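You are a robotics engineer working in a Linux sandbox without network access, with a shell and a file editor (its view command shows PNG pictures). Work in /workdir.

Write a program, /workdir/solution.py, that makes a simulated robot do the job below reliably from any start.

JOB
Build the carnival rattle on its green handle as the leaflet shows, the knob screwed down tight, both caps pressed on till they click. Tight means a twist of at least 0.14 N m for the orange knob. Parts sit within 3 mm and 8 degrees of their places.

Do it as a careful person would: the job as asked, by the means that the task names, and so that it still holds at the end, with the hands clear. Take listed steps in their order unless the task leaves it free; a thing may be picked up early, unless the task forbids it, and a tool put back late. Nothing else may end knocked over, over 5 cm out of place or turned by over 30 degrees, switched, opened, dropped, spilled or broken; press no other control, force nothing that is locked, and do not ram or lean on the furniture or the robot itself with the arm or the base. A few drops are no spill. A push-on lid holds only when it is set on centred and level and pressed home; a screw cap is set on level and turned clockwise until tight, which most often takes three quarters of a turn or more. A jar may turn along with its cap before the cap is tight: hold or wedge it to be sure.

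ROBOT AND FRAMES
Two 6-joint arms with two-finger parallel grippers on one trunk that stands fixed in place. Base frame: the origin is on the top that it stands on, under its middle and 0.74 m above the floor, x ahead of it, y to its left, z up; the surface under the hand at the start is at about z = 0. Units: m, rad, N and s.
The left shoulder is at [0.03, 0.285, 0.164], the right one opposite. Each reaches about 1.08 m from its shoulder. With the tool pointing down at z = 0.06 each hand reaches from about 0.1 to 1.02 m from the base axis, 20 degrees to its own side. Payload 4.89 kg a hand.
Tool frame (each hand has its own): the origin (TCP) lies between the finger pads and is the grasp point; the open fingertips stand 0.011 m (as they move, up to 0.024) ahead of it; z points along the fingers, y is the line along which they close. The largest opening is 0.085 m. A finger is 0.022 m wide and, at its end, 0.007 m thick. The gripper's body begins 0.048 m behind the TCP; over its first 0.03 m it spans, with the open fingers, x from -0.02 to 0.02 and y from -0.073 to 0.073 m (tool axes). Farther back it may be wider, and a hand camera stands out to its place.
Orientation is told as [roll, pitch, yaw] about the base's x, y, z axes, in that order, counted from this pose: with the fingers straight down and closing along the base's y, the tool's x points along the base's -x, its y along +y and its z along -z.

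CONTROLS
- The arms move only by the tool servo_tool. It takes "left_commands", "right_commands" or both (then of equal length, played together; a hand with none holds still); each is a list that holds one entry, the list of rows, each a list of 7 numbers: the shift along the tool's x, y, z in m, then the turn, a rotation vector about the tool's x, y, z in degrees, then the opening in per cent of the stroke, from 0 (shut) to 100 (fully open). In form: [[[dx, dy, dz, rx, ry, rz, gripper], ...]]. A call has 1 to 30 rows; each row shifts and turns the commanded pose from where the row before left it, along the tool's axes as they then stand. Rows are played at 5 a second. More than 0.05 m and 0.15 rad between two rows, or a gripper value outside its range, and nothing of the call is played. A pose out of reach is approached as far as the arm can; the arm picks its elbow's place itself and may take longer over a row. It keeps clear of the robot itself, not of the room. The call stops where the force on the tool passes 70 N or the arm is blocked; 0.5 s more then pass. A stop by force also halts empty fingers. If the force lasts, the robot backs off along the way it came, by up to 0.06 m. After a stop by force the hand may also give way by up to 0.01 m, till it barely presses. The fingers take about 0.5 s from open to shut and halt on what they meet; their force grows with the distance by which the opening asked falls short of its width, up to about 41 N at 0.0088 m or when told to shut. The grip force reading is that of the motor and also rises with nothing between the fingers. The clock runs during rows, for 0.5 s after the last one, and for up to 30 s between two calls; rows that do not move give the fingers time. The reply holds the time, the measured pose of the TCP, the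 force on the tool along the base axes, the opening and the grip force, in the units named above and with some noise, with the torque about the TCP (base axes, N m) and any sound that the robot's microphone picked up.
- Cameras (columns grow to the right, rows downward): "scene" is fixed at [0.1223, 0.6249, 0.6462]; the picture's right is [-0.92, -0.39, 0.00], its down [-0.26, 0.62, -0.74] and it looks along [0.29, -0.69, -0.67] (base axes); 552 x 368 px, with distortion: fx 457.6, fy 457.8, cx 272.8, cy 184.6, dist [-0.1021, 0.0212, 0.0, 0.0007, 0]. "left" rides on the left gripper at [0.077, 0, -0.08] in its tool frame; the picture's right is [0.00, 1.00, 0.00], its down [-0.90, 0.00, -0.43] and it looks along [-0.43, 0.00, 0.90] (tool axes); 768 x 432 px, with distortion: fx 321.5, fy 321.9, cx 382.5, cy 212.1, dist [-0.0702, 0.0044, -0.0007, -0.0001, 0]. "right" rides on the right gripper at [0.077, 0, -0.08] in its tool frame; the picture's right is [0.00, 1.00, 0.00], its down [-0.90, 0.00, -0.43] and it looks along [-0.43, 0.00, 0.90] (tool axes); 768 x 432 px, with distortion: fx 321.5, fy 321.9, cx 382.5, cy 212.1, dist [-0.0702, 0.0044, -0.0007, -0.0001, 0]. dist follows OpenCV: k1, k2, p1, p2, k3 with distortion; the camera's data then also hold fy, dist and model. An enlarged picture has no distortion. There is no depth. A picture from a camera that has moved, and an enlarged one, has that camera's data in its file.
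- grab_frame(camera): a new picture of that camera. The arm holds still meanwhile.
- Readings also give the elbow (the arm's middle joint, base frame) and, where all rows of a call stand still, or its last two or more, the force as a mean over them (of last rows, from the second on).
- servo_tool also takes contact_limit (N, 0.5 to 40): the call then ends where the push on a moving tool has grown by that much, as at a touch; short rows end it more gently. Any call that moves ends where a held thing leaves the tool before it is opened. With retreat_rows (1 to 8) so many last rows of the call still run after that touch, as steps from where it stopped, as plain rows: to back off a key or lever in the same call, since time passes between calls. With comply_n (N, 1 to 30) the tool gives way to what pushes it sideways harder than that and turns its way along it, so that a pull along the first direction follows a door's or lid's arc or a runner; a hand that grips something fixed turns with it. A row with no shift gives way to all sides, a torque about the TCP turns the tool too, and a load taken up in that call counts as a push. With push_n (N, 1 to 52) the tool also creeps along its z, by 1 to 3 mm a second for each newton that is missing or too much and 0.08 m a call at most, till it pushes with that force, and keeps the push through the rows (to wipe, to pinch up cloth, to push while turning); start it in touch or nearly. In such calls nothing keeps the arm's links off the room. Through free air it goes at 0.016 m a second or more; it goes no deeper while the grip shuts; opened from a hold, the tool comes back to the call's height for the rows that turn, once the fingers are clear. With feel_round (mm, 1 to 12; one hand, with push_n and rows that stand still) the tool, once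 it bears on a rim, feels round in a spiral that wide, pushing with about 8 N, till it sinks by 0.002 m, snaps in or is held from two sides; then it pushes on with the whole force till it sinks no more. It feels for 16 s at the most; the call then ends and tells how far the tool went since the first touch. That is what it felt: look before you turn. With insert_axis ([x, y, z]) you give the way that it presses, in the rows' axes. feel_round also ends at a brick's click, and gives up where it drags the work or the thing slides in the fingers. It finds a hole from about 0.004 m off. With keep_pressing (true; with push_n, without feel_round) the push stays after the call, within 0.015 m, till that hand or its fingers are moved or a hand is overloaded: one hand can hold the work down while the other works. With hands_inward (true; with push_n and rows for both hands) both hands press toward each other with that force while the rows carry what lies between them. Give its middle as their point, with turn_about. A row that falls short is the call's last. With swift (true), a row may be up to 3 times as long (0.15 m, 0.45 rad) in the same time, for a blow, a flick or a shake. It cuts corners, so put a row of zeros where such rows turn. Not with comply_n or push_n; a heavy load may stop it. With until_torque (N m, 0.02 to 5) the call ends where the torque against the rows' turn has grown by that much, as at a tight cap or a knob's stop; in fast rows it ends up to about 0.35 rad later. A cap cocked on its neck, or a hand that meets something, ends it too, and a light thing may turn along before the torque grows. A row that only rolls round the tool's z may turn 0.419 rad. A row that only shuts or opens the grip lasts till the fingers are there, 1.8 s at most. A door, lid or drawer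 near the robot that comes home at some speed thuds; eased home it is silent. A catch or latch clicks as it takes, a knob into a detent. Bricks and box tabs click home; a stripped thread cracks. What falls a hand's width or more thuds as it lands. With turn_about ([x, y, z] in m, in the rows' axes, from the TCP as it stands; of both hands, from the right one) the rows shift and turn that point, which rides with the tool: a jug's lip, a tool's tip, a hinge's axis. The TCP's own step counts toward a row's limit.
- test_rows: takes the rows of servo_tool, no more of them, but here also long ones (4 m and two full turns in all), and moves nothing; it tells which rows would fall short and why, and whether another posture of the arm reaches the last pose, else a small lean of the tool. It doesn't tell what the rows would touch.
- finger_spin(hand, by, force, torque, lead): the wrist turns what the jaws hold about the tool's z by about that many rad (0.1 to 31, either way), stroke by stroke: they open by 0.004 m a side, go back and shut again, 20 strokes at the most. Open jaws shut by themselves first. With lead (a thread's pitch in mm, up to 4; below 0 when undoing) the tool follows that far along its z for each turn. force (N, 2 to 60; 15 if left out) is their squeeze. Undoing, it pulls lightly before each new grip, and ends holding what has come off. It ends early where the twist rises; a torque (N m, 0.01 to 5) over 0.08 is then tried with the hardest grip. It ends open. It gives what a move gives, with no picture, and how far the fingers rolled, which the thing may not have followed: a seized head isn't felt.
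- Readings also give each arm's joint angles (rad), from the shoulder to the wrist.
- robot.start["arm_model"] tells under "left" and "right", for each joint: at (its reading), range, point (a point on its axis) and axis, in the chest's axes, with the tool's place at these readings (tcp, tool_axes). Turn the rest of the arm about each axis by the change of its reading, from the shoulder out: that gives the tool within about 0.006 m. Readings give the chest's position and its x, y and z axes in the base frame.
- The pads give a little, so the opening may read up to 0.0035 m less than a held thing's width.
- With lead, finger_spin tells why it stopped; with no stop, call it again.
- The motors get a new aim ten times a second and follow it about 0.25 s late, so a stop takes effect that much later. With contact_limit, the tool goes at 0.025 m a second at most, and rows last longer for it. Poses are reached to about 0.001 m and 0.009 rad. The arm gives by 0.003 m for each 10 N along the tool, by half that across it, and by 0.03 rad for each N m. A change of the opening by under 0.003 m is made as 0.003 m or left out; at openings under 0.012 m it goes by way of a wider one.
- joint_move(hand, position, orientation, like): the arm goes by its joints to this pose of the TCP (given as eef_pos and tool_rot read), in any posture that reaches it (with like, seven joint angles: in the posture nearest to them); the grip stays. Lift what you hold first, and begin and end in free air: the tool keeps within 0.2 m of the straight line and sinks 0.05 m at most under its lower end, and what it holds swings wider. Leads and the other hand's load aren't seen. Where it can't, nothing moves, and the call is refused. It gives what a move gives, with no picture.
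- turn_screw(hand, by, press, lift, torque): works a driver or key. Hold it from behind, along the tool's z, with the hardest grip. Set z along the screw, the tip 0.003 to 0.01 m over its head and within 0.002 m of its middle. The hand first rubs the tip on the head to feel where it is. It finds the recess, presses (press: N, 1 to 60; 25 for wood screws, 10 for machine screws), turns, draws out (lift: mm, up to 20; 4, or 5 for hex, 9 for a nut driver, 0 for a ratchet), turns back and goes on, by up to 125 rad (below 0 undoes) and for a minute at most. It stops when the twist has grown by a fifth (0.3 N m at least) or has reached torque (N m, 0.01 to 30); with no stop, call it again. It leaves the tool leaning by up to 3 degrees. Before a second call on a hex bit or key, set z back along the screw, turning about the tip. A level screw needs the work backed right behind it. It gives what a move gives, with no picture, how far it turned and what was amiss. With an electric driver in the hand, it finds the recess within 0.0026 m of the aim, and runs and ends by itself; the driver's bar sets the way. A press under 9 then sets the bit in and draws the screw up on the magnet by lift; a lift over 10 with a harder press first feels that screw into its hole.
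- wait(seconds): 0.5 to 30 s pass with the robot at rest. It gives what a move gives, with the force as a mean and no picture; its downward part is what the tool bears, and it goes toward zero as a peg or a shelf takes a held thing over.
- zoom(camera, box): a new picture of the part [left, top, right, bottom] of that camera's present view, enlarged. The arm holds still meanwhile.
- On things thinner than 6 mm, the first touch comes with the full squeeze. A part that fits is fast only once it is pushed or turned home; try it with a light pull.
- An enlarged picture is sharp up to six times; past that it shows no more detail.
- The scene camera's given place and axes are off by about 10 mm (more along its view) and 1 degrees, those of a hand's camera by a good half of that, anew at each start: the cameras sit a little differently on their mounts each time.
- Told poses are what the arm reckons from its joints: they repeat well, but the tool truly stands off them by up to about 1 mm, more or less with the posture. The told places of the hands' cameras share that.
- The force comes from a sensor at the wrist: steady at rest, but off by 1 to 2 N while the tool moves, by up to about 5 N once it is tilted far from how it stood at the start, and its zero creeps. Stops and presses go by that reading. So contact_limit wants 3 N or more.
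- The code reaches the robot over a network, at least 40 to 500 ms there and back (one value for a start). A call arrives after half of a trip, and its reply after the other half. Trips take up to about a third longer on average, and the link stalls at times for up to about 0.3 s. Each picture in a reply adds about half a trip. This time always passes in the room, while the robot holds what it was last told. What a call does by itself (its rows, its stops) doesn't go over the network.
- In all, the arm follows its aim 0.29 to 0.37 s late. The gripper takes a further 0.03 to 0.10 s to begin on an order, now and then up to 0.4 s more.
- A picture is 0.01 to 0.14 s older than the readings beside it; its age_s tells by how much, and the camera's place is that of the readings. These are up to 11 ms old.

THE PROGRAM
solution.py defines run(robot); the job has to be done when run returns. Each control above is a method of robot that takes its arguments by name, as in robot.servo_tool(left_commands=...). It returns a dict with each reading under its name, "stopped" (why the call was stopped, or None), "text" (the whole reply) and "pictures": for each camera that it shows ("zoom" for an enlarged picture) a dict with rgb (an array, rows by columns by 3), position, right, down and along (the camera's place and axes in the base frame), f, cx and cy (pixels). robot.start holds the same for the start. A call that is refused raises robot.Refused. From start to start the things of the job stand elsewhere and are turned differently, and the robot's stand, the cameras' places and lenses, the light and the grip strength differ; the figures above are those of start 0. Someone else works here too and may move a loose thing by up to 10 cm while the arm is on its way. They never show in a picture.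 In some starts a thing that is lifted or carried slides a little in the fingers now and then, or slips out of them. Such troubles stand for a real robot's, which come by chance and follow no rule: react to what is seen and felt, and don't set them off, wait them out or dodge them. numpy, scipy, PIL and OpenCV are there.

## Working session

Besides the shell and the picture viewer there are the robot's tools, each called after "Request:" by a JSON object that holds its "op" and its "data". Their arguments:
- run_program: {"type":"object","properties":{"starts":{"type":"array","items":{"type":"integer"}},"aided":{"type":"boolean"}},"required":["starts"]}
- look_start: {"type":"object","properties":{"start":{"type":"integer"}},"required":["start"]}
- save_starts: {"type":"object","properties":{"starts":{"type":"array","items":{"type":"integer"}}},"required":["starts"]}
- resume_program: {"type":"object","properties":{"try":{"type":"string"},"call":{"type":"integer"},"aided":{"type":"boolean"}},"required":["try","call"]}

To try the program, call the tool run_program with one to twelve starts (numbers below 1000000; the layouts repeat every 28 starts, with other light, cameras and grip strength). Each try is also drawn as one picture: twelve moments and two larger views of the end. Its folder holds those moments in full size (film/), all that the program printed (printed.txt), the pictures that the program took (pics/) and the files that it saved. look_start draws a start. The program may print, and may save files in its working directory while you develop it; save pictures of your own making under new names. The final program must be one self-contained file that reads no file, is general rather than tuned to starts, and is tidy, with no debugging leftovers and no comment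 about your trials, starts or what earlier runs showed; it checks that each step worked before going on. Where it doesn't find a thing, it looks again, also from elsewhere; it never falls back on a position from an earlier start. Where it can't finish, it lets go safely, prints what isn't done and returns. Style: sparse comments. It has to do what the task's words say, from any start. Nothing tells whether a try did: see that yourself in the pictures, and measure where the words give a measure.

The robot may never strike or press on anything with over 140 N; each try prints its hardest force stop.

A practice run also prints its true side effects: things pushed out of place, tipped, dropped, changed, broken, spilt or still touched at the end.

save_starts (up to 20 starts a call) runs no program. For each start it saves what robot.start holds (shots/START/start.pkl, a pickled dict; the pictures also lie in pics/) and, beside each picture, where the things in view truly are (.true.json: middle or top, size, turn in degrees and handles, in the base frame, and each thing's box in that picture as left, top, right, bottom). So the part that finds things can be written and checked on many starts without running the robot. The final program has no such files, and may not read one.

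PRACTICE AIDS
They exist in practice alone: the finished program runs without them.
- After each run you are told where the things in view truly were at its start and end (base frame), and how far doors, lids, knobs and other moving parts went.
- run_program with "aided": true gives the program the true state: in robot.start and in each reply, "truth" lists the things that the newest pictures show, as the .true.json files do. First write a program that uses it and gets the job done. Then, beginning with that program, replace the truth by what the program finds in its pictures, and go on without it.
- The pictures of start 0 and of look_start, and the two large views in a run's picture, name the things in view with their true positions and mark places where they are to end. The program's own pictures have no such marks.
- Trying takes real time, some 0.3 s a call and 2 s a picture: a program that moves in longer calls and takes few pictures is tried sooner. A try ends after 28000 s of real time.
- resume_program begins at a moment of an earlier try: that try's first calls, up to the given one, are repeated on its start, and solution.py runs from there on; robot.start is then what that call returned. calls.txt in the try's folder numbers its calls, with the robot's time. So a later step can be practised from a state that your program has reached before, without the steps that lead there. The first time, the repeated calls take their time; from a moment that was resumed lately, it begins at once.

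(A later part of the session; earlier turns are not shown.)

```bash
cd /workdir && cat src/a_geometry.py src/b_models.py
```

```text
"""Builds the carnival rattle: handle, blue plate, cog, block, tongue, checked plate, washer, knob, caps."""
from contextlib import suppress
from dataclasses import dataclass, replace
from functools import lru_cache
from itertools import combinations, product

import cv2
import numpy as np
from scipy.optimize import least_squares
from scipy.spatial.transform import Rotation

MM = 0.001
DEG = np.pi / 180
X, Y, UP = np.eye(3)
DOWN = np.diag([-1.0, 1.0, -1.0])


class Trouble(Exception):
    """A step did not go as planned."""


# ---------------------------------------------------------------- poses

def rotv(v):
    return Rotation.from_rotvec(v).as_matrix()


def logr(R):
    return Rotation.from_matrix(R[:3, :3]).as_rotvec()


def pose(p=(0, 0, 0), R=None, yaw=0.0):
    T = np.eye(4)
    T[:3, :3] = rotv(UP * yaw) if R is None else R
    T[:3, 3] = p
    return T


def inv(T):
    return pose(-T[:3, :3].T @ T[:3, 3], T[:3, :3].T)


def apply(T, P):
    return np.asarray(P, float) @ T[:3, :3].T + T[:3, 3]


def nudged(T, d):
    """T shifted by d[:3] and turned about its own origin by d[3:], both in the outer axes."""
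    return pose(T[:3, 3] + d[:3], rotv(d[3:6]) @ T[:3, :3])


def shifted(T, v):
    return pose(T[:3, 3] + v, T[:3, :3])


def backed(T, d):
    return shifted(T, -d * T[:3, 2])


def offset(A, B):
    return np.r_[A[:3, 3] - B[:3, 3], logr(A[:3, :3] @ B[:3, :3].T)]


def yaw_of(T):
    return np.arctan2(T[1, 0], T[0, 0])


def wrap(a, period=2 * np.pi):
    return (a + period / 2) % period - period / 2


def unit(v):
    return v / np.maximum(np.linalg.norm(v, axis=-1, keepdims=True), 1e-12)


def angle(a, b):
    return np.arccos(np.clip(unit(a) @ unit(b), -1, 1))


def swing(a, b):
    """The shortest turn that takes the direction a to b."""
    return unit(np.cross(a, b)) * angle(a, b)


def meeting(eyes, points):
    """Where the rays from the eyes through the points pass nearest to each other."""
    across = [np.eye(3) - np.outer(d, d) for d in unit(np.subtract(points, eyes))]
    return np.linalg.solve(sum(across), sum(A @ eye for A, eye in zip(across, eyes)))


def turned(axis, degrees):
    return pose(R=rotv(axis * degrees * DEG))


def corners(centre, half):
    return centre + np.array(list(product((-1, 1), repeat=3))) * half


def tool_rotation(heading, lean=(0, 0, 0)):
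    return rotv(lean) @ rotv(UP * heading) @ DOWN


# ---------------------------------------------------------------- shapes (sizes in mm)

def circle(d, at=(0, 0), n=32, turn=0.0):
    a = turn + np.arange(n) * 2 * np.pi / n
    return np.c_[np.cos(a), np.sin(a)] * d / 2 + at


def rect(lx, ly, at=(0, 0), r=0.0):
    signs = np.array([[1, 1], [-1, 1], [-1, -1], [1, -1]])
    if not r:
        return signs * [lx / 2, ly / 2] + at
    arcs = [np.linspace(k, k + 1, 7) * np.pi / 2 for k in range(4)]
    return np.vstack([s * [lx / 2 - r, ly / 2 - r] + r * np.c_[np.cos(a), np.sin(a)]
                      for s, a in zip(signs, arcs)]) + at


def ring(d, z):
    P = np.c_[circle(d, n=24), np.full(24, z)]
    return list(zip(P, np.roll(P, 1, 0)))


class Solid:
    """An outline drawn up along z through (height, scale) levels, with straight holes and marks on its ends."""

    def __init__(self, outline, levels, tint=None, holes=(), step=1.0, least=1, lines=(), edges=True):
        outline = np.asarray(outline, float) * MM
        self.mid = (outline.min(0) + outline.max(0)) / 2
        self.outline = outline - self.mid
        self.holes = [np.asarray(h, float)[::-1] * MM - self.mid for h in holes]
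        levels = np.array([l if np.ndim(l) else (l, 1.0) for l in levels], float)
        self.z, self.scale = levels[:, 0] * MM, levels[:, 1]
        self.lo = np.r_[self.mid + self.outline.min(0), self.z[0]]
        self.hi = np.r_[self.mid + self.outline.max(0), self.z[-1]]
        self.tint, self.step, self.least, self.lines, self.has_edges = tint, step * MM, least, lines, edges
        self.plain_box = len(outline) == 4 and not self.holes and np.all(self.scale == 1)
        self.field = None

    def distance(self, P):
        if self.plain_box:
            q = np.abs(P - (self.lo + self.hi) / 2) - (self.hi - self.lo) / 2
            return np.linalg.norm(np.maximum(q, 0), axis=-1) + np.minimum(q.max(-1), 0)
        if self.field is None:
            self.cell = max(0.1 * MM, np.ptp(self.outline, axis=0).max() / 900)
            self.half = self.outline.max(0) + 8 * MM
            mask = np.zeros((2 * self.half[::-1] / self.cell).astype(int) + 2, np.uint8)
            cv2.fillPoly(mask, [np.round((c + self.half) / self.cell * 16).astype(np.int32)
                                for c in [self.outline] + self.holes], 1, shift=4)
            self.field = (cv2.distanceTransform(1 - mask, cv2.DIST_L2, 5)
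                          - cv2.distanceTransform(mask, cv2.DIST_L2, 5) + mask) * self.cell
        s = np.interp(P[..., 2], self.z, self.scale)
        q = (P[..., :2] - self.mid) / s[..., None]
        inside = np.clip(q, -self.half, self.half)
        i = np.round((inside + self.half) / self.cell).astype(int)
        flat = (self.field[i[..., 1], i[..., 0]] + np.linalg.norm(q - inside, axis=-1)) * s
        tall = np.maximum(self.z[0] - P[..., 2], P[..., 2] - self.z[-1])
        return np.hypot(np.maximum(flat, 0), np.maximum(tall, 0)) + np.minimum(np.maximum(flat, tall), 0)

    def blocks(self, P, eye):
        """Which of the points P this solid hides from the eye."""
        ray = eye - P
        ray = np.where(np.abs(ray) < 1e-9, 1e-9, ray)
        a, b = (self.lo - P) / ray, (self.hi - P) / ray
        t0, t1 = np.maximum(np.minimum(a, b).max(1), 0), np.minimum(np.maximum(a, b).min(1), 1)
        hit = np.flatnonzero(t1 > t0)
        out = np.zeros(len(P), bool)
        t = t0[hit, None] + (t1 - t0)[hit, None] * np.linspace(0.02, 0.98, 40)
        out[hit] = (self.distance(P[hit, None] + t[..., None] * ray[hit, None]) < -0.12 * MM).any(1)
        return out

    def edges(self):
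        """Rows of: point, tangent, the normals of the two faces that meet there, kind (0 outer, 1 hole, 2 mark)."""
        out = []

        def add(a, b, n1, n2, kind):
            n = max(self.least, int(np.linalg.norm(b - a) / self.step + 0.37))
            for t in (np.arange(n) + 0.5) / n:
                out.append(np.r_[a + t * (b - a), unit(b - a), n1, n2, kind])

        for k, loop in enumerate([self.outline] + self.holes):
            levels = [(self.z[0], 1), (self.z[-1], 1)] if k else zip(self.z, self.scale)
            rings = [np.c_[loop * s + self.mid, np.full(len(loop), z)] for z, s in levels]
            faces = [unit(np.cross(np.roll(a, -1, 0) - a, b - a)) for a, b in zip(rings, rings[1:])]
            around = [np.tile(-UP, (len(loop), 1))] + faces + [np.tile(UP, (len(loop), 1))]
            for j, ring in enumerate(rings):
                for i in range(len(loop)):
                    add(ring[i - 1], ring[i], around[j][i - 1], around[j + 1][i - 1], min(k, 1))
                    if j:
                        add(rings[j - 1][i], ring[i], faces[j - 1][i - 1], faces[j - 1][i], min(k, 1))
        for a, b in np.multiply(self.lines, MM):
            add(a, b, *[UP * np.sign(a[2])] * 2, 2)
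        return np.array(out)


def box(lx, ly, at, z0, z1, **more):
    return Solid(rect(lx, ly, at), [z0, z1], **more)


class Shape:
    def __init__(self, *solids):
        self.solids = solids
        rows = [(s.edges(), s.tint) for s in solids if s.has_edges]
        self.edges = np.vstack([e for e, _ in rows] + [np.zeros((0, 13))])
        self.tints = np.array([t or '' for e, t in rows for _ in e])
        self.points = self.edges[:, :3]
        self.lo = np.min([s.lo for s in solids], 0)
        self.hi = np.max([s.hi for s in solids], 0)
        self.corners = corners((self.lo + self.hi) / 2, (self.hi - self.lo) / 2)

    def distance(self, P):
        return np.min([s.distance(P) for s in self.solids], 0)

    def blocks(self, P, eye):
        return np.any([s.blocks(P, eye) for s in self.solids], 0)


def gap_to(things, P):
    """The least distance of the points from the placed shapes, counted up to 8 mm."""
    gap = 8 * MM
    for shape, T in things:
        L = apply(inv(T), P)
        L = L[np.all((L > shape.lo - 8 * MM) & (L < shape.hi + 8 * MM), 1)]
        if len(L):
            gap = min(gap, shape.distance(L).min())
    return gap


# ---------------------------------------------------------------- the kit
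# Rig frame: the origin lies on the table under the handle, x runs to the post, y to the leaflet.

BOARD_TOP = 11 * MM
BOARD = Shape(box(600, 250, (55, 55), -20, 11, edges=False))
HOLDERS = Shape(*[box(10, 20, (55 + x, 130), 11, 23, edges=False) for x in (-42, 42)],
                *[box(10, 30, (mid + x, 130), 11, 19, edges=False) for mid in (-137, 243) for x in (-60, 60)],
                box(14, 14, (190, 60), 11, 19, edges=False))
POST = Shape(box(28, 48, (118, 0), 11, 96, tint='grey', step=2),
             *[box(28, 4.3, (118, y), 96, 100, tint='grey', step=2) for y in (-21.85, 21.85)])
STAND = Shape(box(48, 48, (0, 0), 11, 61, tint='grey', step=2))
RIG = Shape(*STAND.solids, *POST.solids)
HANDLE = Shape(Solid(rect(20, 20, r=4.5), [16, 96], edges=False),
               Solid(circle(12.1, n=16), [96, 100, (102, 0.83)]),
               Solid(rect(8, 8), [102, 124.5, (126, 0.76)]),
               Solid(circle(7.7, n=16), [126, 136, (137.6, 0.79)], step=0.5),
               Solid(circle(6.1, n=16), [137.6, 146.5, (148, 0.66)], step=0.5))

PLATE = rect(160, 38, r=8)
PINS = [(62, 10.5), (62, -10.5)]
PIN_TIPS = Shape(*[Solid(circle(6.05, at, n=24), [27, 37.2, (39.2, 0.73)]) for at in PINS])
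DIAMONDS = [((80 / 3 * (i + a - 3), s * 9.5, 3), (80 / 3 * (i - 2.5), s * 19 * b, 3))
            for i in range(6) for s in (1, -1) for a in (0, 1) for b in (0, 1)]
TOOTH = np.array([(12.35, -2.1, 0), (18.95, -1.35, 0), (18.95, 1.35, 0), (12.35, 2.1, 0)])
TEETH = np.vstack([apply(turned(UP, 22.5 + 45 * k), TOOTH)[:, :2] for k in range(8)])
SLOTTED = [(18, 19), (-18, 19), (-18, 1.75), (10, 1.75), (10, -1.75), (-18, -1.75), (-18, -19), (18, -19)]
FLIP = turned(X, 180)


class Grip:
    """Two opposite faces of a part: their distance, middle and half sizes, and how far the fingertips go past."""

    def __init__(self, turn, width, middle, half, depth, cost=0.0):
        self.frame = pose(np.multiply(middle, MM)) @ turn @ pose(R=DOWN)
        self.width, self.depth, self.cost = width * MM, depth * MM, cost
        self.face = np.array([(a * half[0], 0, b * half[1]) for a, b in product(np.linspace(-1, 1, 7), repeat=2)]) * MM


class Thing:
    def __init__(self, shape):
        self.shape, self.T, self.seat = shape, None, pose()


class Part(Thing):
    """A loose part. Its seat and its holder (home) are in the rig frame; it goes on from the height entry and may
    be let go up to proud over its seat. Sides are the other ways in which it can lie."""

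    def __init__(self, name, colour, shape, grips, seat, entry, sides, proud=1.5, turns=1, flips=False, home=None):
        super().__init__(shape)
        self.name, self.colour, self.grips, self.sides = name, colour, grips, sides
        self.seat, self.entry, self.proud = pose(np.multiply(seat, MM)), entry * MM, proud * MM
        self.turns, self.flips = turns, flips
        self.alike = [turned(UP, 360 * k / turns) @ F for k in range(turns) for F in [pose(), FLIP][:1 + flips]]
        self.home = home and pose(np.multiply(home, MM))
        self.radius = np.linalg.norm(shape.points[:, :2], axis=1).max()
        self.long = self.radius > 0.04
        self.fell, self.misses = None, 0
        self.placed = self.clicked = self.done = False

    def bottom(self, T):
        return apply(T, self.shape.points)[:, 2].min()

    def tilt(self, T):
        return np.arccos(np.clip(abs(T[2, 2]) if self.flips else T[2, 2], -1, 1))


def kit():
    """The parts in the leaflet's order."""
    def around(step, start, width, z, half, depth):
        return [Grip(turned(UP, a), width, (0, 0, z), half, depth) for a in range(start, 360, step)]

    def along(places, width, half, depth, turn=pose()):
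        return [Grip(turn @ turned(UP, a), width, (s * x, 0, 0), (9, half), depth, cost)
                for a, s in ((0, 1), (180, -1)) for x, cost in places]

    plate_grips = along([(0, 0), (15, 0.15), (-15, 0.15), (35, 1), (-35, 1), (55, 1.5), (-55, 1.5)], 38, 3, 6.5)
    tongue_grips = (along([(-13, 0), (0, 1), (13, 1.5), (-30, 1.5), (30, 2)], 3, 11, 5)
                    + along([(x, 0) for x in (0, 38, -38, 46, -46)], 22, 1.5, 4, turned(X, 90)))
    on_edge = [turned(X, 90), turned(X, -90)]
    cap = Shape(Solid(circle(13.1, n=48), [(-6, 0.8), -4.7, 3.5, (6, 0.61)], 'pink', step=0.6, lines=ring(6.4, -6)))
    return [
        Part('blue plate', 'blue',
             Shape(Solid(PLATE, [-3, 3], 'blue', [circle(12.5, (-58, 0))], step=2),
                   *[Solid(circle(6.05, at, n=24), [3, 37.2, (39.2, 0.73)]) for at in PINS]),
             plate_grips, (58, 0, 99), 148, [turned(Y, -14.3) @ FLIP, turned(X, 99), turned(X, -99)] + on_edge,
             home=(-137, 130, 22)),
        Part('cog', 'yellow', Shape(Solid(TEETH, [-12, 12], 'yellow', [rect(8.5, 8.5)])),
             around(45, 0, 36, 0, (7, 12), 6), (0, 0, 114), 148, [on_edge[0], on_edge[0] @ turned(UP, 45)],
             turns=4, flips=True),
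        Part('block', 'purple',
             Shape(Solid(SLOTTED, [-12, 12], 'purple', [circle(6.6, (2, y)) for _, y in PINS])),
             around(180, 0, 38, 0, (10, 10), 6) + around(180, 90, 36, 0, (10, 10), 6),
             (118, 0, 114), 138, [on_edge[0], turned(Y, 90), turned(Y, -90)], flips=True),
        Part('tongue', None, Shape(box(113.2, 3, (0, 0), -11, 11, step=1.5, least=24)),
             tongue_grips, (70.5, 0, 113), 126, on_edge[:1], proud=9, turns=2, flips=True, home=(55, 130, 26)),
        Part('checked plate', 'red',
             Shape(Solid(PLATE, [-3, 3], None, [circle(8.3, (-58, 0))] + [circle(6.7, at) for at in PINS],
                         step=2, lines=DIAMONDS)),
             plate_grips, (58, 0, 129), 148, [FLIP] + on_edge, proud=2, home=(243, 130, 22)),
        Part('washer', None, Shape(Solid(circle(22, n=48), [-2, 2], 'grey', [circle(8.5)])),
             around(15, 0, 22, 0, (0, 2), 2), (0, 0, 134), 148, on_edge[:1],
             proud=2.5, turns=24, flips=True, home=(190, 60, 21)),
        Part('knob', 'orange',
             Shape(Solid(circle(28.1, n=12), [(-9, 0.89), -7.5, 5, (9, 0.783)], 'orange', lines=ring(6.4, -9))),
             around(30, 15, 27, -1.2, (3.5, 6.2), 4.8), (0, 0, 146.7), 148, [FLIP, on_edge[0] @ turned(UP, 15)],
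             proud=4.5, turns=12),
        *[Part(name, 'pink', cap, around(15, 0, 13, -0.6, (0, 4.1), 2.9), (120, y, 140.2), 138, [FLIP, on_edge[0]],
               turns=24) for name, y in (('first cap', 10.5), ('second cap', -10.5))]]


# ---------------------------------------------------------------- the hand

STROKE = 0.0852


def tip(width):
    """How far the fingertips stand ahead of the TCP at an opening."""
    return np.sqrt(0.0572 ** 2 - (width / 2 - 0.0055) ** 2) - 0.0329


def hand_boxes(opening_mm):
    """Fingers, knuckles, palm, neck, plug and camera."""
    w, t = opening_mm / 2, tip(opening_mm * MM) / MM
    fingers = [(22, thick, (0, s * (w + thick / 2)), t - top, t - end)
               for thick, top, end in ((7.6, 7, 0), (15, 43, 7)) for s in (1, -1)]
    knuckles = [(40, 0.4 * w + 33, (0, s * (0.8 * w + 18.5)), -54, t - 42) for s in (1, -1)]
    return fingers + knuckles + [(41, 150, (0, 0), -80, -54), (60, 96, (0, 0), -100, -80),
                                 (28, 40, (-44, 0), -124, -82), (70, 54, (67, 0), -122, -78)]


@lru_cache(None)
def hand_shape(opening_mm, boxes=7):
    return Shape(*[box(*b, edges=False) for b in hand_boxes(opening_mm)[:boxes]])


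@lru_cache(None)
def hand_points(opening_mm, coarse=False):
    """Points on the hand, its camera and the wrist."""
    def shell(lx, ly, at, z0, z1, step):
        axes = [np.linspace(a, b, 2 + int((b - a) / step)) for a, b in
                ((at[0] - lx / 2, at[0] + lx / 2), (at[1] - ly / 2, at[1] + ly / 2), (z0, z1))]
        grid = np.stack(np.meshgrid(*axes), -1).reshape(-1, 3)
        return grid[np.any((grid == grid.min(0)) | (grid == grid.max(0)), 1)]

    points = [shell(*b, 25 if coarse else 3 if k < 4 else 6) for k, b in enumerate(hand_boxes(opening_mm))]
    points += [np.c_[circle(np.interp(z, (135, 190), (80, 110))), np.full(32, -z)]
               for z in range(90, 320, 45 if coarse else 9)]
    return np.vstack(points) * MM
```

```bash
cd /workdir && cat src/c_vision.py
```

```text
# ---------------------------------------------------------------- pictures

# Hue, its spread and the least saturation.
HUES = {'blue': (221, 20, 0.38), 'purple': (270, 24, 0.33), 'pink': (333, 17, 0.36), 'red': (358, 11, 0.5),
        'orange': (23, 12, 0.58), 'yellow': (50, 12, 0.56), 'green': (135, 30, 0.33)}


class View:
    """A distortion-free picture with the pose of its camera and what may hide things in it."""

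    def __init__(self, pic, T):
        self.rgb = pic['rgb'].astype(np.float32)
        self.f, self.c = float(pic['f']), np.array([pic['cx'], pic['cy']], float)
        self.T = T
        self.size = np.array(self.rgb.shape[1::-1])
        self.smooth = cv2.GaussianBlur(self.rgb, (0, 0), 0.8)
        self.screens = []
        self.tints = {}

    def project(self, P):
        Q = apply(inv(self.T), P)
        return Q[..., :2] / np.maximum(Q[..., 2:], 1e-4) * self.f + self.c

    def onto(self, uv, z):
        ray = np.c_[(np.atleast_2d(uv) - self.c) / self.f, np.ones(len(np.atleast_2d(uv)))] @ self.T[:3, :3].T
        return self.T[:3, 3] + ray * ((z - self.T[2, 3]) / ray[:, 2:])

    def inside(self, uv, margin=3):
        return np.all((uv > margin) & (uv < self.size - 1 - margin), -1)

    def hidden(self, P, more=()):
        out = np.zeros(len(P), bool)
        for shape, T in list(more) + self.screens:
            out |= shape.blocks(apply(inv(T), P), apply(inv(T), self.T[:3, 3]))
        return out

    def tint(self, name):
        """How much each pixel looks like that colour, 0 to 1."""
        if name not in self.tints:
            hue, strength, _ = cv2.split(cv2.cvtColor(self.smooth + 2, cv2.COLOR_RGB2HSV))
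            if name == 'grey':
                like = (0.27 - strength) / 0.1 + 3 * (np.abs(hue - 215) < 45) * (strength < 0.45)
            else:
                mid, spread, least = HUES[name]
                like = np.minimum((spread - np.abs(wrap(hue - mid, 360))) / 6, (strength - least) / 0.12) + 0.5
            self.tints[name] = np.clip(like, 0, 1).astype(np.float32)
        return self.tints[name]


def sample(image, uv):
    uv = uv.astype(np.float32)
    flat = uv.reshape(len(uv), -1, 2)
    got = cv2.remap(image, flat[..., 0], flat[..., 1], cv2.INTER_LINEAR, borderMode=cv2.BORDER_REPLICATE)
    return got.reshape(uv.shape[:-1] + image.shape[2:])


def seen_edges(view, shape, T):
    """The edge points of a shape that a view shows: index, pixel, outward normal, whether on the outline."""
    E, R = shape.edges, T[:3, :3]
    P = apply(T, E[:, :3])
    eye = unit(view.T[:3, 3] - P) @ R
    f1, f2 = np.sum(eye * E[:, 6:9], 1), np.sum(eye * E[:, 9:12], 1)
    rim = (f1 > 0) != (f2 > 0)
    crease = (f1 > 0) & (f2 > 0) & ((np.sum(E[:, 6:9] * E[:, 9:12], 1) < 0.78) | (E[:, 12] == 2))
    uv = view.project(P)
    along = view.project(P + E[:, 3:6] @ R.T * 1e-4) - uv
    steep = np.abs(np.sum(eye * E[:, 3:6], 1)) > 0.96
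    i = np.flatnonzero((rim | crease) & ~steep & view.inside(uv))
    out = unit(E[i, 6:9] + E[i, 9:12]) @ R.T
    free = ~view.hidden(P[i] + out * 0.1 * MM, [(shape, T)])
    i, out = i[free], out[free]
    normal = unit(along[i])[:, ::-1] * [1, -1]
    side = np.sum(normal * (view.project(P[i] + out * 1e-4) - uv[i]), 1)
    return i, uv[i], normal * np.where(side < 0, -1, 1)[:, None], rim[i]


def find_edges(view, uv, normal, tints, rim, reach):
    """Along each normal, the offset in pixels of the likeliest edge, and its weight."""
    s = np.arange(-reach - 4, reach + 5)
    line = uv[:, None] + s[None, :, None] * normal[:, None]
    across = normal[:, None, ::-1] * [1, -1]
    profile = np.mean([sample(view.smooth, line + k * across) for k in (-2, -1, 0, 1, 2)], 0)
    slope = np.linalg.norm(profile[:, 2:] - profile[:, :-2], axis=2)
    level = profile[:, 1:-1].mean(2) + 25
    strength = slope ** 2 / (slope ** 2 + (0.07 * level) ** 2)
    mid = slope[:, 3:-3]
    peak = (mid >= slope[:, 2:-4]) & (mid >= slope[:, 4:-2])
    score = strength[:, 3:-3] * peak
    for name in set(tints) - {''}:
        k = tints == name
        like = sample(view.tint(name), line[k])
        inner, outer = like[:, :-8], like[:, 8:]
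        least = 0.15 if name == 'grey' else 0.45
        score[k] *= least + (1 - least) * np.where(rim[k, None], inner, np.maximum(inner, outer))
    best = np.argmax(score * np.exp(-0.5 * (s[4:-4] / (0.6 * reach)) ** 2), 1)
    n = np.arange(len(uv))
    a, b, c = (slope[n, best + k] for k in (2, 3, 4))
    return s[4:-4][best] + np.clip(0.5 * (a - c) / np.minimum(a - 2 * b + c, -1e-6), -0.5, 0.5), score[n, best]


def align(views, shape, place, sigma, reaches=(10, 6, 4, 3), x=None):
    """Finds the parameters x (prior: 0 +- sigma) at which place(x, k), the shape's pose in view k, fits the edges.

    Returns x and the share of the edges that lie where the fit has them."""
    sigma = np.asarray(sigma, float)
    x = np.zeros(len(sigma)) if x is None else x
    share = 0.0
    for reach in reaches:
        marks = []
        for k, view in enumerate(views):
            i, uv, normal, rim = seen_edges(view, shape, place(x, k))
            if len(i):
                shift, weight = find_edges(view, uv, normal, shape.tints[i], rim, reach)
                marks.append((k, shape.points[i], normal, uv + shift[:, None] * normal, weight))
        if not marks:
            return x, 0.0

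        def misfit(y):
            return np.concatenate([np.sum((views[k].project(apply(place(y, k), P)) - goal) * normal, 1)
                                   for k, P, normal, goal, _ in marks])

        weight = np.concatenate([m[4] for m in marks])
        r = misfit(x)
        J = np.array([(misfit(x + 1e-6 * e) - r) / 1e-6 for e in np.eye(len(x))]).T
        step = np.zeros(len(x))
        for scale in np.geomspace(0.6 * reach, 0.2 * reach, 6):
            w = 0.3 * weight / (1 + ((r + J @ step) / scale) ** 2) ** 2
            step = -np.linalg.solve(J.T @ (w[:, None] * J) + np.diag(sigma ** -2), J.T @ (w * r) + x / sigma ** 2)
        x = x + step
        share = np.sum((np.abs(misfit(x)) < 1.5) & (weight > 0.16)) / max(len(r), len(shape.points) / 12, 40)
    return x, share


def edge_votes(view, shrink, tint):
    """For 16 directions, how much each pixel of the shrunk picture looks like such an edge of that colour."""
    key = (shrink, tint)
    if key not in view.tints:
        def small(image):
            return cv2.resize(image, None, fx=1 / shrink, fy=1 / shrink, interpolation=cv2.INTER_AREA)
        image = cv2.GaussianBlur(small(view.rgb), (0, 0), 0.7)
        gx, gy = (cv2.Sobel(image, cv2.CV_32F, *d, scale=0.25) for d in ((1, 0), (0, 1)))
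        xx, xy, yy = (gx * gx).sum(2), (gx * gy).sum(2), (gy * gy).sum(2)
        floor = (0.09 * (image.mean(2) + 25)) ** 2
        maps = []
        for a in np.arange(16) * np.pi / 8:
            c, s = np.cos(a), np.sin(a)
            vote = ((c * c * xx + 2 * c * s * xy + s * s * yy) / (xx + yy + floor)) ** 2
            if tint:
                like = small(view.tint(tint))
                vote *= 0.15 + 0.85 * cv2.warpAffine(like, np.array([[1, 0, 2 * c], [0, 1, 2 * s]]), like.shape[::-1])
            maps.append(vote)
        view.tints[key] = np.array(maps, np.float32)
    return view.tints[key]


def search(view, shape, guesses, radius):
    """Slides each guessed pose level by up to radius over the picture; returns (score, pose), best first."""
    found = []
    for T in guesses:
        i, uv, normal, _ = seen_edges(view, shape, T)
        if len(i) < 12:
            continue
        span = radius * view.f / np.linalg.norm(T[:3, 3] - view.T[:3, 3])
        shrink = int(np.clip(np.ceil(span / 30), 1, 4))
        n = int(np.ceil(span / shrink))
        keep = np.linspace(0, len(i) - 1, min(len(i), 250)).astype(int)
        total = np.zeros((2 * n + 1, 2 * n + 1), np.float32)
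        for j in keep:
            votes = edge_votes(view, shrink, shape.tints[i[j]])
            vote = votes[int(np.round(np.arctan2(normal[j, 1], normal[j, 0]) * 8 / np.pi)) % 16]
            u, v = np.round((uv[j] + 0.5) / shrink - 0.5).astype(int)
            u0, v0 = max(u - n, 0), max(v - n, 0)
            patch = vote[v0:v + n + 1, u0:u + n + 1]
            total[v0 - v + n:, u0 - u + n:][:patch.shape[0], :patch.shape[1]] += patch
        v, u = np.unravel_index(np.argmax(total), total.shape)
        mid = apply(T, shape.points[i].mean(0))
        move = view.onto(view.project(mid) + np.array([u - n, v - n]) * shrink, mid[2])[0] - mid
        found.append((total[v, u] / max(len(keep), 40), shifted(T, move)))
    return sorted(found, key=lambda f: -f[0])


def refine(views, shape, T, sigma, reaches=(8, 5, 3, 3)):
    """The pose near T that fits best, and its share; two views may disagree a little across their baseline."""
    across = unit(np.cross((views[-1].T - views[0].T)[:3, 3], UP))
    x, share = align(views, shape, lambda x, k: shifted(nudged(T, x), (k - 0.5) * x[6] * across), [*sigma, MM], reaches)
    return nudged(T, x), share
```

```bash
cd /workdir && cat src/d_arm.py
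```

```text
# ---------------------------------------------------------------- an arm

CLEAR_HEIGHT = 0.185


class Arm:
    def __init__(self, robot, name):
        self.robot, self.name = robot, name
        self.side = 1 if name == 'left' else -1
        self.grip = 100.0
        self.sounds = ''
        self.read(robot.start)
        self.aim = self.T
        self.lens = robot.start['pictures'][name]
        u, _, v = np.linalg.svd(np.stack([self.lens[k] for k in ('right', 'down', 'along')], 1))
        self.mount = inv(self.T) @ pose(self.lens['position'], u @ v)
        self.base = np.array(robot.start['arm_model'][name]['point'][0])
        self.rest = pose((0.42, 0.68 * self.side, 0.38), DOWN)
        self.part = self.held = self.exit = None

    def read(self, reply):
        self.T = pose(reply[self.name + '_eef_pos'],
                      Rotation.from_euler('xyz', reply[self.name + '_tool_rot']).as_matrix() @ DOWN)
        self.width = reply[self.name + '_grip_width']
        self.force = np.array(reply[self.name + '_wrist_force'])
        self.torque = np.array(reply[self.name + '_wrist_torque'])
        self.sounds += ' '.join(line for line in reply.get('text', '').split('\n') if line.startswith('heard'))
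        self.reply = reply
        return reply

    def rows(self, way, step, turn=0.14):
        rows, A = [], self.aim
        for B in way:
            shift, spin, R = B[:3, 3] - A[:3, 3], logr(inv(A) @ B), A[:3, :3]
            n = max(1, int(np.ceil(max(np.linalg.norm(shift) / step, np.linalg.norm(spin) / turn))))
            for _ in range(n):
                rows.append([float(v) for v in (*(shift @ R / n), *(spin / n / DEG), self.grip)])
                R = R @ rotv(spin / n)
            A = B
        return rows

    def still(self, n=1):
        return [[0, 0, 0, 0, 0, 0, self.grip]] * n

    def play(self, rows, **options):
        """Returns why the rows were stopped, or None."""
        for k in range(0, len(rows), 30):
            reply = self.read(self.robot.servo_tool(**{self.name + '_commands': [rows[k:k + 30]]}, **options))
            if self.part and self.width < 1.2 * MM:
                part, self.part, self.aim = self.part, None, self.T
                part.fell = self.T @ self.held
                raise Trouble(f'the {part.name} slipped out of the fingers')
            if reply['stopped']:
                self.aim = self.T
                return reply['stopped']
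        return None

    def attempt(self, *way, step=0.04, **options):
        """Moves along the poses; tells whether the last one was reached."""
        if self.play(self.rows(way, step) + self.still(), **options):
            return False
        miss = offset(self.T, way[-1])
        reached = np.linalg.norm(miss[:3]) < 4 * MM and np.linalg.norm(miss[3:]) < 2 * DEG
        self.aim = nudged(way[-1], miss / 2) if reached else self.T
        return reached

    def move(self, *way, **options):
        if not self.attempt(*way, **options):
            raise Trouble(f'the {self.name} arm did not arrive: {self.reply["stopped"]}')

    def heading(self, T):
        """The tool's turn about its own axis, within the range that the wrist can cover."""
        R = rotv(swing(T[:3, 2], -UP)) @ T[:3, :3] @ DOWN
        middle = -self.side * np.pi / 4
        return middle + wrap(yaw_of(R) - middle)

    def raised(self, T):
        """T, or the pose over it at which the hand and its load clear everything."""
        load = [apply(self.held, self.part.shape.corners)] if self.part else []
        outline = np.vstack([hand_points(round(self.width / MM), True)] + load)
        return shifted(T, UP * max(0, CLEAR_HEIGHT - apply(T, outline)[:, 2].min()))

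    def route(self, *stations):
        """Up, across and down."""
        keys = [np.r_[T[:3, 3], swing(-UP, T[:3, 2]), self.heading(T)] for T in stations]
        way = [self.raised(pose(q[:3], tool_rotation(q[6], q[3:6])))
               for a, b in zip(keys, keys[1:]) for q in np.linspace(a, b, 2 + int(np.abs(b - a)[3:].max()))]
        way = [T for T, before in zip(way, [stations[0]] + way) if np.abs(T - before).max() > 1e-4]
        return way if way and np.abs(way[-1] - stations[-1]).max() < 1e-4 else way + [stations[-1]]

    def travel(self, goal, gently=False):
        """Goes to the goal over the top of everything, by a detour if the straight way is out of reach."""
        detours = [[pose((x, y * self.side, 0.3), tool_rotation(self.heading(goal) * share))]
                   for x, y, share in ((0.36, 0.1, 0.5), (0.34, 0.3, 0), (0.4, -0.1, 1))]
        for via in [[]] + detours:
            way = self.route(self.aim, *via, goal)
            if via and not self.reaches(way):
                continue
            descent = [way.pop()] if gently and len(way) > 1 and way[-2][2, 3] > goal[2, 3] + MM else []
            if self.attempt(*way):
                return self.move(*descent, step=5 * MM, contact_limit=8) if descent else None
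            if self.reply['stopped']:
                break
        raise Trouble(f'the {self.name} arm could not get there')

    def withdraw(self):
        """Lets go of all but a carried part, backs out the way it came and rises clear."""
        if self.part is None and self.grip == 0 and self.width > 1.2 * MM:
            self.open(self.width + 8 * MM)
        if self.exit is not None:
            way = self.exit - self.aim[:3, 3]
            self.attempt(shifted(self.aim, way * 0.02 / max(0.02, np.linalg.norm(way))), step=5 * MM)
            self.attempt(pose(self.exit, self.aim[:3, :3]), step=0.02)
            self.exit = None
        if self.raised(self.aim)[2, 3] > self.aim[2, 3] + MM:
            self.attempt(self.raised(self.aim))

    def reaches(self, way):
        rows = self.rows(way, 4, np.pi)
        try:
            return 'every row is in reach' in self.robot.test_rows(**{self.name + '_commands': [rows]})['text']
        except self.robot.Refused:
            return False

    def settle(self, goal, points, within):
        """Comes at the goal anew till the points (tool frame) stand that near to their places, sideways."""
        for k in range(12):
            if np.linalg.norm((apply(self.T, points) - apply(goal, points))[:, :2], axis=1).max() < within * (1 + k / 12):
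                return
            away = nudged(goal, np.array([2 * MM, 2 * MM, 2 * MM, DEG, DEG, DEG]) * [(-1) ** k, (-1) ** k, 1, 0, 0, 1])
            self.move(away, away, goal)

    def open(self, width):
        self.grip = float(np.clip(100 * width / STROKE, 0, 100))
        self.play(self.still(2))

    def lower(self, z, limit, step=2 * MM):
        """Goes straight down to the height z; tells whether something was met before."""
        bearing = self.force[2] + 0.6 * limit
        for _ in range(3):
            if self.T[2, 3] < z + 0.6 * MM:
                break
            self.attempt(shifted(self.aim, UP * (z - self.T[2, 3])), step=step, contact_limit=limit)
            if self.reply['stopped'] or self.force[2] > bearing:
                return True
        return False

    def press(self, force, keep=False):
        """Pushes along the tool with that force, then eases off."""
        self.play(self.still(6), push_n=force)
        if not keep:
            self.play(self.still(4), push_n=3)
        self.aim = self.T

    def spin(self, by, torque):
        """Turns what lies between the fingers along its thread; returns why that stopped, or None."""
        reply = self.read(self.robot.finger_spin(hand=self.name, by=by, force=15, torque=torque, lead=float(np.sign(by))))
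        self.aim, self.grip = self.T, 100 * self.width / STROKE
        return reply['stopped']

    def view(self, points=None):
        """A picture of the whole field, or an enlarged one round the points."""
        lens, camera = self.lens, self.T @ self.mount
        K = np.array([[lens['f'], 0, lens['cx']], [0, lens.get('fy', lens['f']), lens['cy']], [0, 0, 1]], float)
        dist = np.array(lens.get('dist', np.zeros(5)), float)
        size = np.array(lens['rgb'].shape[1::-1])
        if points is None:
            rgb = self.robot.grab_frame(camera=self.name)['pictures'][self.name]['rgb']
            wide = np.round(size * 1.15).astype(int)
            flat = np.array([[lens['f'], 0, wide[0] / 2], [0, lens['f'], wide[1] / 2], [0, 0, 1]])
            maps = cv2.initUndistortRectifyMap(K, dist, None, flat, tuple(wide), cv2.CV_32FC1)
            return View({'rgb': cv2.remap(rgb, *maps, cv2.INTER_LINEAR), 'f': lens['f'],
                         'cx': wide[0] / 2, 'cy': wide[1] / 2}, camera)
        Q = apply(inv(camera), points)
        Q = np.c_[np.clip(Q[:, :2] / np.maximum(Q[:, 2:], 0.01), -1.5, 1.5), np.ones(len(Q))]
        uv = cv2.projectPoints(Q, np.zeros(3), np.zeros(3), K, dist)[0][:, 0]
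        half = np.clip(np.ptp(uv, axis=0) / 2, size / 12, size / 2 - 1)
        mid = np.clip((uv.min(0) + uv.max(0)) / 2, half, size - 1 - half)
        window = [int(v) for v in (*(mid - half), *(mid + half))]
        return View(self.robot.zoom(camera=self.name, box=window)['pictures']['zoom'], camera)
```

```bash
cd /workdir && cat src/e_bench.py
```

```text
# ---------------------------------------------------------------- what stands where

# Where the camera goes to look for parts, and the corners of the area that is searched, in the rig frame.
LOOKOUTS = [(0.05, 0.06, 0.40), (0.20, 0.11, 0.38), (-0.12, 0.11, 0.38), (0.06, -0.03, 0.36), (0.06, 0.15, 0.40)]
AREA = np.array([(-0.42, -0.2), (0.48, 0.24)])


def blobs(view, like, z, least, most):
    """Patches of a picture by their area on the level z, largest first: (middle, heading of the long side)."""
    count, labels, stats, _ = cv2.connectedComponentsWithStats((like > 0.5).astype(np.uint8))
    pixel = ((view.T[2, 3] - z) / view.f) ** 2
    found = []
    for k in 1 + np.argsort(-stats[1:, 4]):
        if least < stats[k, 4] * pixel < most:
            P = view.onto(np.argwhere(labels == k)[:, ::-1], z)
            long = np.linalg.eigh(np.cov(P[:, :2].T))[1][:, 1]
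            found.append((P.mean(0), np.arctan2(long[1], long[0])))
    return found


def dark_on_wood(view, rig):
    """Whether a picture has the post's dark top and the board's brown where this pose of the rig puts them."""
    board = [(x, y, BOARD_TOP) for x in np.linspace(-0.2, 0.3, 11) for y in np.linspace(-0.05, 0.1, 4)]
    uv = view.project(apply(rig, board + [(0.118, 0, 0.096)]))
    colours, seen = sample(view.smooth, uv[:, None])[:, 0], view.inside(uv)
    if not seen[-1] or seen.mean() < 0.6:
        return False
    red, _, blue = np.median(colours[seen], 0)
    return red > 1.25 * blue and colours[-1, 0] < 0.75 * red


class Bench:
    """Finds the rig and the parts with the hand cameras and keeps track of them."""

    def __init__(self, robot):
        self.robot = robot
        self.left, self.right = Arm(robot, 'left'), Arm(robot, 'right')
        self.arm = self.rig = None
        self.spindle, self.post = Thing(HANDLE), Thing(POST)
        self.parts = kit()
        self.blue, self.cog, self.block, self.tongue, self.checked, self.washer, self.knob, *self.caps = self.parts
        self.chance = np.random.default_rng(0)

    def things(self, *but):
        known = [t for t in [self.spindle, self.post] + self.parts if t.T is not None and t not in but]
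        return [(HOLDERS, self.rig), (STAND, self.rig)] + [(t.shape, t.T) for t in known]

    def beyond(self, P):
        """How far the points lie outside the board's outline."""
        Q = apply(inv(self.rig), P)[..., :2]
        return np.maximum(Q - BOARD.hi[:2], BOARD.lo[:2] - Q).max(-1)

    def floor(self, P):
        return self.rig[2, 3] + BOARD_TOP * (self.beyond(P) < 2 * MM)

    def hand(self, T=None):
        arm = self.arm
        T = arm.T if T is None else T
        return [(hand_shape(round(arm.width / MM)), T)] + ([(arm.part.shape, T @ arm.held)] if arm.part else [])

    def room(self, P, things):
        """The least distance of the points from the things, counted up to 8 mm; negative if too low or too far out."""
        Q = apply(inv(self.rig), P)
        reach = max([BOARD.hi[1] + 0.015] + [apply(inv(self.rig) @ p.T, p.shape.corners)[:, 1].max() + 3 * MM
                                             for p in self.parts if p.T is not None])
        leaflet = (Q[:, 2] < 0.28) & (Q[:, 1] > reach + 0.5 * Q[:, 2])
        if leaflet.any() or Q[:, 2].min() < MM or BOARD.distance(Q).min() < MM:
            return -1.0
        return gap_to(things, P[Q[:, 2] < 0.18])

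    def picture(self, points=None, *but):
        view = self.arm.view(points)
        view.screens = self.hand() + (self.things(*but) if self.rig is not None else [])
        return view

    def sight(self, T, points, screens):
        """The share of the points that the camera would see with the tool at T."""
        camera = T @ self.arm.mount
        Q = apply(inv(camera), points)
        seen = np.all(np.abs(Q[:, :2]) < Q[:, 2:] * [1.1, 0.62], 1)
        for shape, S in screens:
            seen &= ~shape.blocks(apply(inv(S), points), apply(inv(S), camera[:3, 3]))
        return seen.mean()

    def other(self, arm):
        return self.left if arm is self.right else self.right

    def use(self, arm):
        if arm is not self.arm:
            self.other(arm).travel(self.other(arm).rest)
            self.arm = arm

    def nearer(self, point, slack=0.04):
        return self.left if point[1] > (-slack if self.arm is self.left else slack) else self.right

    def looking_down(self, eye):
        R = tool_rotation(0, Y * 22 * DEG)
        return pose(eye - R @ self.arm.mount[:3, 3], R)

    def look_down_from(self, eye):
        self.arm.grip = 100.0
        self.arm.attempt(*self.arm.route(self.arm.aim, self.looking_down(eye)))

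    def find_rig(self):
        for eye in ((0.28, -0.03, 0.44), (0.25, -0.15, 0.44), (0.25, 0.12, 0.44), (0.42, 0, 0.48)):
            self.look_down_from(np.array(eye))
            view = self.picture()
            found = []
            for at, _ in blobs(view, view.tint('green'), 0.09, 5e-5, 3e-3)[:8]:
                guesses = [pose(at * [1, 1, 0], yaw=a * DEG) for a in range(0, 360, 4)]
                guesses = [T for T in guesses if not view.hidden(apply(T, RIG.corners)).any()]
                found += [refine([view], RIG, T, [0.01, 0.01, 0.01, 0.01, 0.01, 0.05], (4, 3, 3))
                          for _, T in search(view, RIG, guesses, 0.025)[:3]]
            T, share = max((f for f in found if dark_on_wood(view, f[0])), key=lambda f: f[1], default=(None, 0))
            if share > 0.6:
                self.rig = self.spindle.T = self.post.T = pose(T[:3, 3] * [1, 1, 0], yaw=yaw_of(T))
                return
        raise Trouble('the stand with the handle was not found')

    def calibrate(self):
        """Finds how the camera sits on this hand, and the rig's place, from pictures of the rig."""
        arm, s = self.arm, self.arm.side
        middle = np.array([0.06, 0, 0.06])
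        stations = [((0.03, 0, 0.15), 0, (0, 0)), ((0, 0, 0.15), 90 * s, (0, 0)),
                    ((0.04, 0.03 * s, 0.2), 0, (-20 * s, 10)), ((0.04, 0, 0.15), -45 * s, (0, 25)),
                    ((0, 0, 0.15), -90 * s, (0, 0))]
        shots = []
        arm.open(STROKE)
        for lift in (0, 0.03):
            for at, heading, lean in stations:
                R = tool_rotation(heading * DEG, np.r_[lean, 0] * DEG)
                arm.attempt(*arm.route(arm.aim, pose(apply(self.rig, middle) + at + UP * lift, R)))
                view = arm.view(apply(self.rig, corners(middle, (0.095, 0.035, 0.05))))
                view.screens = self.hand() + [(HANDLE, self.rig)]
                guesses = [nudged(self.rig, np.r_[0, 0, dz, 0, 0, a * DEG]) for dz in (-0.01, 0, 0.01) for a in (-1.5, 0, 1.5)]
                fits = [refine([view], RIG, T, [0.02] * 3 + [0.04] * 3, (10, 8, 5, 4, 3, 3))
                        for _, T in search(view, RIG, guesses, 0.03)[:3]]
                T, share = max(fits, key=lambda f: f[1], default=(None, 0))
                if share > 0.75:
                    shots.append((arm.T, inv(view.T) @ T @ pose(middle)))
            if len(shots) < 5:
                continue

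            def mount(x):
                return arm.mount @ pose(x[:3], rotv(x[3:6]))

            def rig(x):
                return pose(self.rig[:3, 3] * [1, 1, 0] + x[6:9], yaw=yaw_of(self.rig) + x[9])

            def misfit(x):
                apart = [offset(T @ mount(x) @ seen, rig(x) @ pose(middle)) * [1, 1, 1, 0.1, 0.1, 0.1] for T, seen in shots]
                return np.r_[np.ravel(apart), 0.4 * (x[8] - 0.3 * MM), 0.02 * x[:3], 0.01 * x[3:6]] / MM

            fit = least_squares(misfit, np.zeros(10), x_scale=MM, loss='soft_l1', f_scale=0.3)
            if np.median(np.abs(fit.fun)) < 0.4:
                arm.mount = mount(fit.x)
                self.rig = self.spindle.T = self.post.T = rig(fit.x)
                return
        raise Trouble(f'the {arm.name} camera could not be calibrated')

    def surroundings(self, part, T, radius):
        size = part.shape.corners if part.long else corners(0, part.radius)
        return np.vstack([corners(P, radius * np.array([1, 1, 0])) for P in apply(T, size)])

    def plausible(self, part, T):
        P = apply(T, part.shape.points[::3])
        return (P[:, 2] - self.floor(P) * (self.beyond(P) < -3 * MM)).min() > -4 * MM and \
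            gap_to(self.things(part)[1:], P) > -2.9 * MM

    def glance(self, part, guesses, radius):
        """Looks for the part near the guesses, at their height, from where the camera is."""
        view = self.picture(self.surroundings(part, guesses[0], radius), part)
        sigma = [4 * MM, 4 * MM, 0.6 * MM, 0.3 * DEG, 0.3 * DEG, 1e-4 if part.turns > 12 else 6 * DEG]
        part.T, best = None, 0.6
        for _, T in search(view, part.shape, guesses, radius)[:6]:
            T, share = refine([view], part.shape, T, sigma, (12, 8, 5, 3, 3))
            if share > best and view.hidden(apply(T, part.shape.points)).mean() < 0.8 and self.plausible(part, T):
                part.T, best = T, share
            if best > 0.9:
                break
        return part.T is not None

    def two_views(self, part, T, radius):
        """Enlarged pictures of a place from two sides from which little hides it."""
        self.use(self.nearer(T[:3, 3], 0.15))
        things, points = self.things(part), apply(T, part.shape.points[::5])
        worth = {}
        for k, r in product(range(8), (0.07, 0.12)):
            eye = np.r_[T[:2, 3] + circle(2 * r, n=8)[k], 0.33]
            S = self.looking_down(eye)
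            if self.room(apply(S, hand_points(85, True)), []) > 0 and eye[0] > 0.17:
                worth[tuple(eye)] = self.sight(S, points, things + [(hand_shape(85), S)])
        pairs = [(a, b) for a, b in combinations(worth, 2) if 0.12 < np.linalg.norm(np.subtract(a, b)) < 0.2]
        views = []
        for eye in max(pairs, key=lambda pair: sum(map(worth.get, pair)) + 0.1 * self.chance.random(), default=()):
            self.look_down_from(np.array(eye))
            views.append(self.picture(self.surroundings(part, T, radius), part))
        return views

    def study(self, part, level, leaning, radius):
        """Fits the part to two pictures, from groups of guesses; the leaning ones serve if no level one fits well."""
        views = self.two_views(part, level[0][0], radius)
        eyes = [view.T[:3, 3] for view in views]
        part.T, best = None, 0.6
        for k, guesses in enumerate(level + leaning if views else []):
            if k >= len(level) and best > 0.8:
                break
            hits = [sum((search(view, part.shape, [G], radius) for view in views), []) for G in guesses]
            for (_, A), (_, B) in sorted((h for h in hits if len(h) == 2), key=lambda h: -h[0][0] - h[1][0])[:4]:
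                T = pose(meeting(eyes, [A[:3, 3], B[:3, 3]]), A[:3, :3])
                T, share = refine(views, part.shape, T, [3 * MM] * 3 + [6 * DEG] * 3, (14, 10, 7, 5, 3, 3))
                if share > best and self.plausible(part, T):
                    part.T, best = T, share
        return part.T is not None

    def rests(self, part, at, heading):
        """Groups of poses in which the part may lie at a place: the level ones, upright first, and leaning ones."""
        ways = [pose()] + part.sides
        if part.long:
            headings = [heading + np.add.outer([0, 180], [0, -2, 2, -4, 4]).ravel() * DEG] * len(ways)
            slants = [rotv(UP * (heading + a * DEG)) @ rotv(Y * pitch * DEG)
                      for a in np.add.outer([0, 180], range(-9, 10, 3)).ravel() for pitch in (-36, -26, -17, -8, 8, 17, 26, 36)]
            leaning = [[pose(at, R) @ way for R in slants] for way in ways[:2]]
        else:
            headings = [np.arange(0, 360 / (part.turns if abs(way[2, 2]) > 0.9 else 1), 7.5) * DEG for way in ways]
            leaning = [[pose(at, rotv(np.r_[lean, 0]) @ rotv(UP * a)) @ way for a in turns[::2] for lean in circle(48 * DEG, n=6)]
                       for way, turns in zip(ways, headings)]
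        return [[pose(at, yaw=a) @ way for a in turns] for way, turns in zip(ways, headings)], leaning

    def landing(self, part, eye, through):
        """Where on a ray the part would lie, and whether on some thing rather than on the board or the table."""
        ray = eye + np.outer(np.arange(0.17, -0.002, -MM) - eye[2], (through - eye) / (through - eye)[2])
        free = np.all([shape.distance(apply(inv(T), ray)) > 0 for shape, T in self.things()], 0)
        met = np.argmin(free & (ray[:, 2] > self.floor(ray)))
        return ray[max(0, met + round(1.3 * part.shape.lo[2] / MM))], not free[met]

    def patches(self, view, part):
        """Places in a wide picture that have the part's colour, each with its heading."""
        like = view.tint(part.colour)
        area = np.prod((part.shape.hi - part.shape.lo)[:2])
        if part is self.checked:
            like = cv2.morphologyEx(like, cv2.MORPH_CLOSE, np.ones((9, 9)))
        found = []
        for at, heading in blobs(view, like, 0.02, 0.15 * area, 5 * area):
            at, on_thing = self.landing(part, view.T[:3, 3], at)
            local = apply(inv(self.rig), at)[:2]
            if np.all((local > AREA[0]) & (local < AREA[1])) and (part.fell is not None or not on_thing):
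                found.append((on_thing, len(found), at, heading))
        return [hint[2:] for hint in sorted(found)[:3]]

    def outlines(self, view, part):
        """Places in a wide picture that show the outline of the part lying flat, each with its heading."""
        way, reach = part.sides[0] if part is self.tongue else pose(), 0.07 if part.long else 0.035
        tiles = apply(self.rig, [(x, y, 0) for x, y in product(*[np.arange(a + reach, b, 1.8 * reach) for a, b in AREA.T])])
        tiles[:, 2] = self.floor(tiles)
        plates = [p.T for p in (self.blue, self.checked) if p.T is not None]
        tiles = np.vstack([tiles] + [apply(T, [(x, 0, 0.003) for x in (-0.05, 0, 0.05)]) for T in plates])
        guesses = [pose(P - UP * part.bottom(way), yaw=a * DEG) @ way
                   for P in tiles for a in range(0, 180, 3 if part.long else 180)]
        view.screens, found = [], []
        for _, T in search(view, part.shape, guesses, reach):
            if all(np.linalg.norm(T[:3, 3] - at) > reach / 2 for at, _ in found) and self.plausible(part, T):
                found.append((T[:3, 3], yaw_of(T)))
            if len(found) == 3:
                break
        return found

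    def spot(self, view, part):
        """Looks for the part from where a wide picture was taken; returns the places that need a closer look."""
        if part.home is not None:
            home = self.rig @ part.home
            if self.sight(self.arm.T, apply(home, part.shape.points), self.hand()) < 0.7 and part.fell is None:
                return []
            if self.glance(part, [home], 6 * MM):
                return []
        hints = self.patches(view, part) if part.colour else []
        if part.home is not None and not hints:
            hints = self.outlines(view, part)
        if part.fell is not None:
            under = self.landing(part, part.fell[:3, 3] + UP, part.fell[:3, 3])[0], yaw_of(part.fell)
            return hints[:1] + [under] + hints[1:]
        for at, heading in hints:
            if not -6 * MM < self.beyond(at) < part.radius:
                upright = self.rests(part, np.r_[at[:2], self.floor(at) - part.shape.lo[2]], heading)[0][0]
                if self.glance(part, upright, 0.012 + part.radius / 10):
                    return []
        return hints

    def scan(self):
        """Looks from one place after another till every part is found."""
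        for eye in LOOKOUTS:
            missing = sorted((p for p in self.parts if p.T is None), key=lambda p: -p.radius)
            if not missing:
                return
            eye = apply(self.rig, eye) + self.chance.uniform(-0.015, 0.015, 3)
            self.use(self.nearer(eye, 0.15))
            self.look_down_from(eye)
            wide = self.picture()
            for part, hints in [(p, self.spot(wide, p)) for p in missing]:
                any(self.study(part, *self.rests(part, *hint), 0.018 + part.radius / 10) for hint in hints)
```

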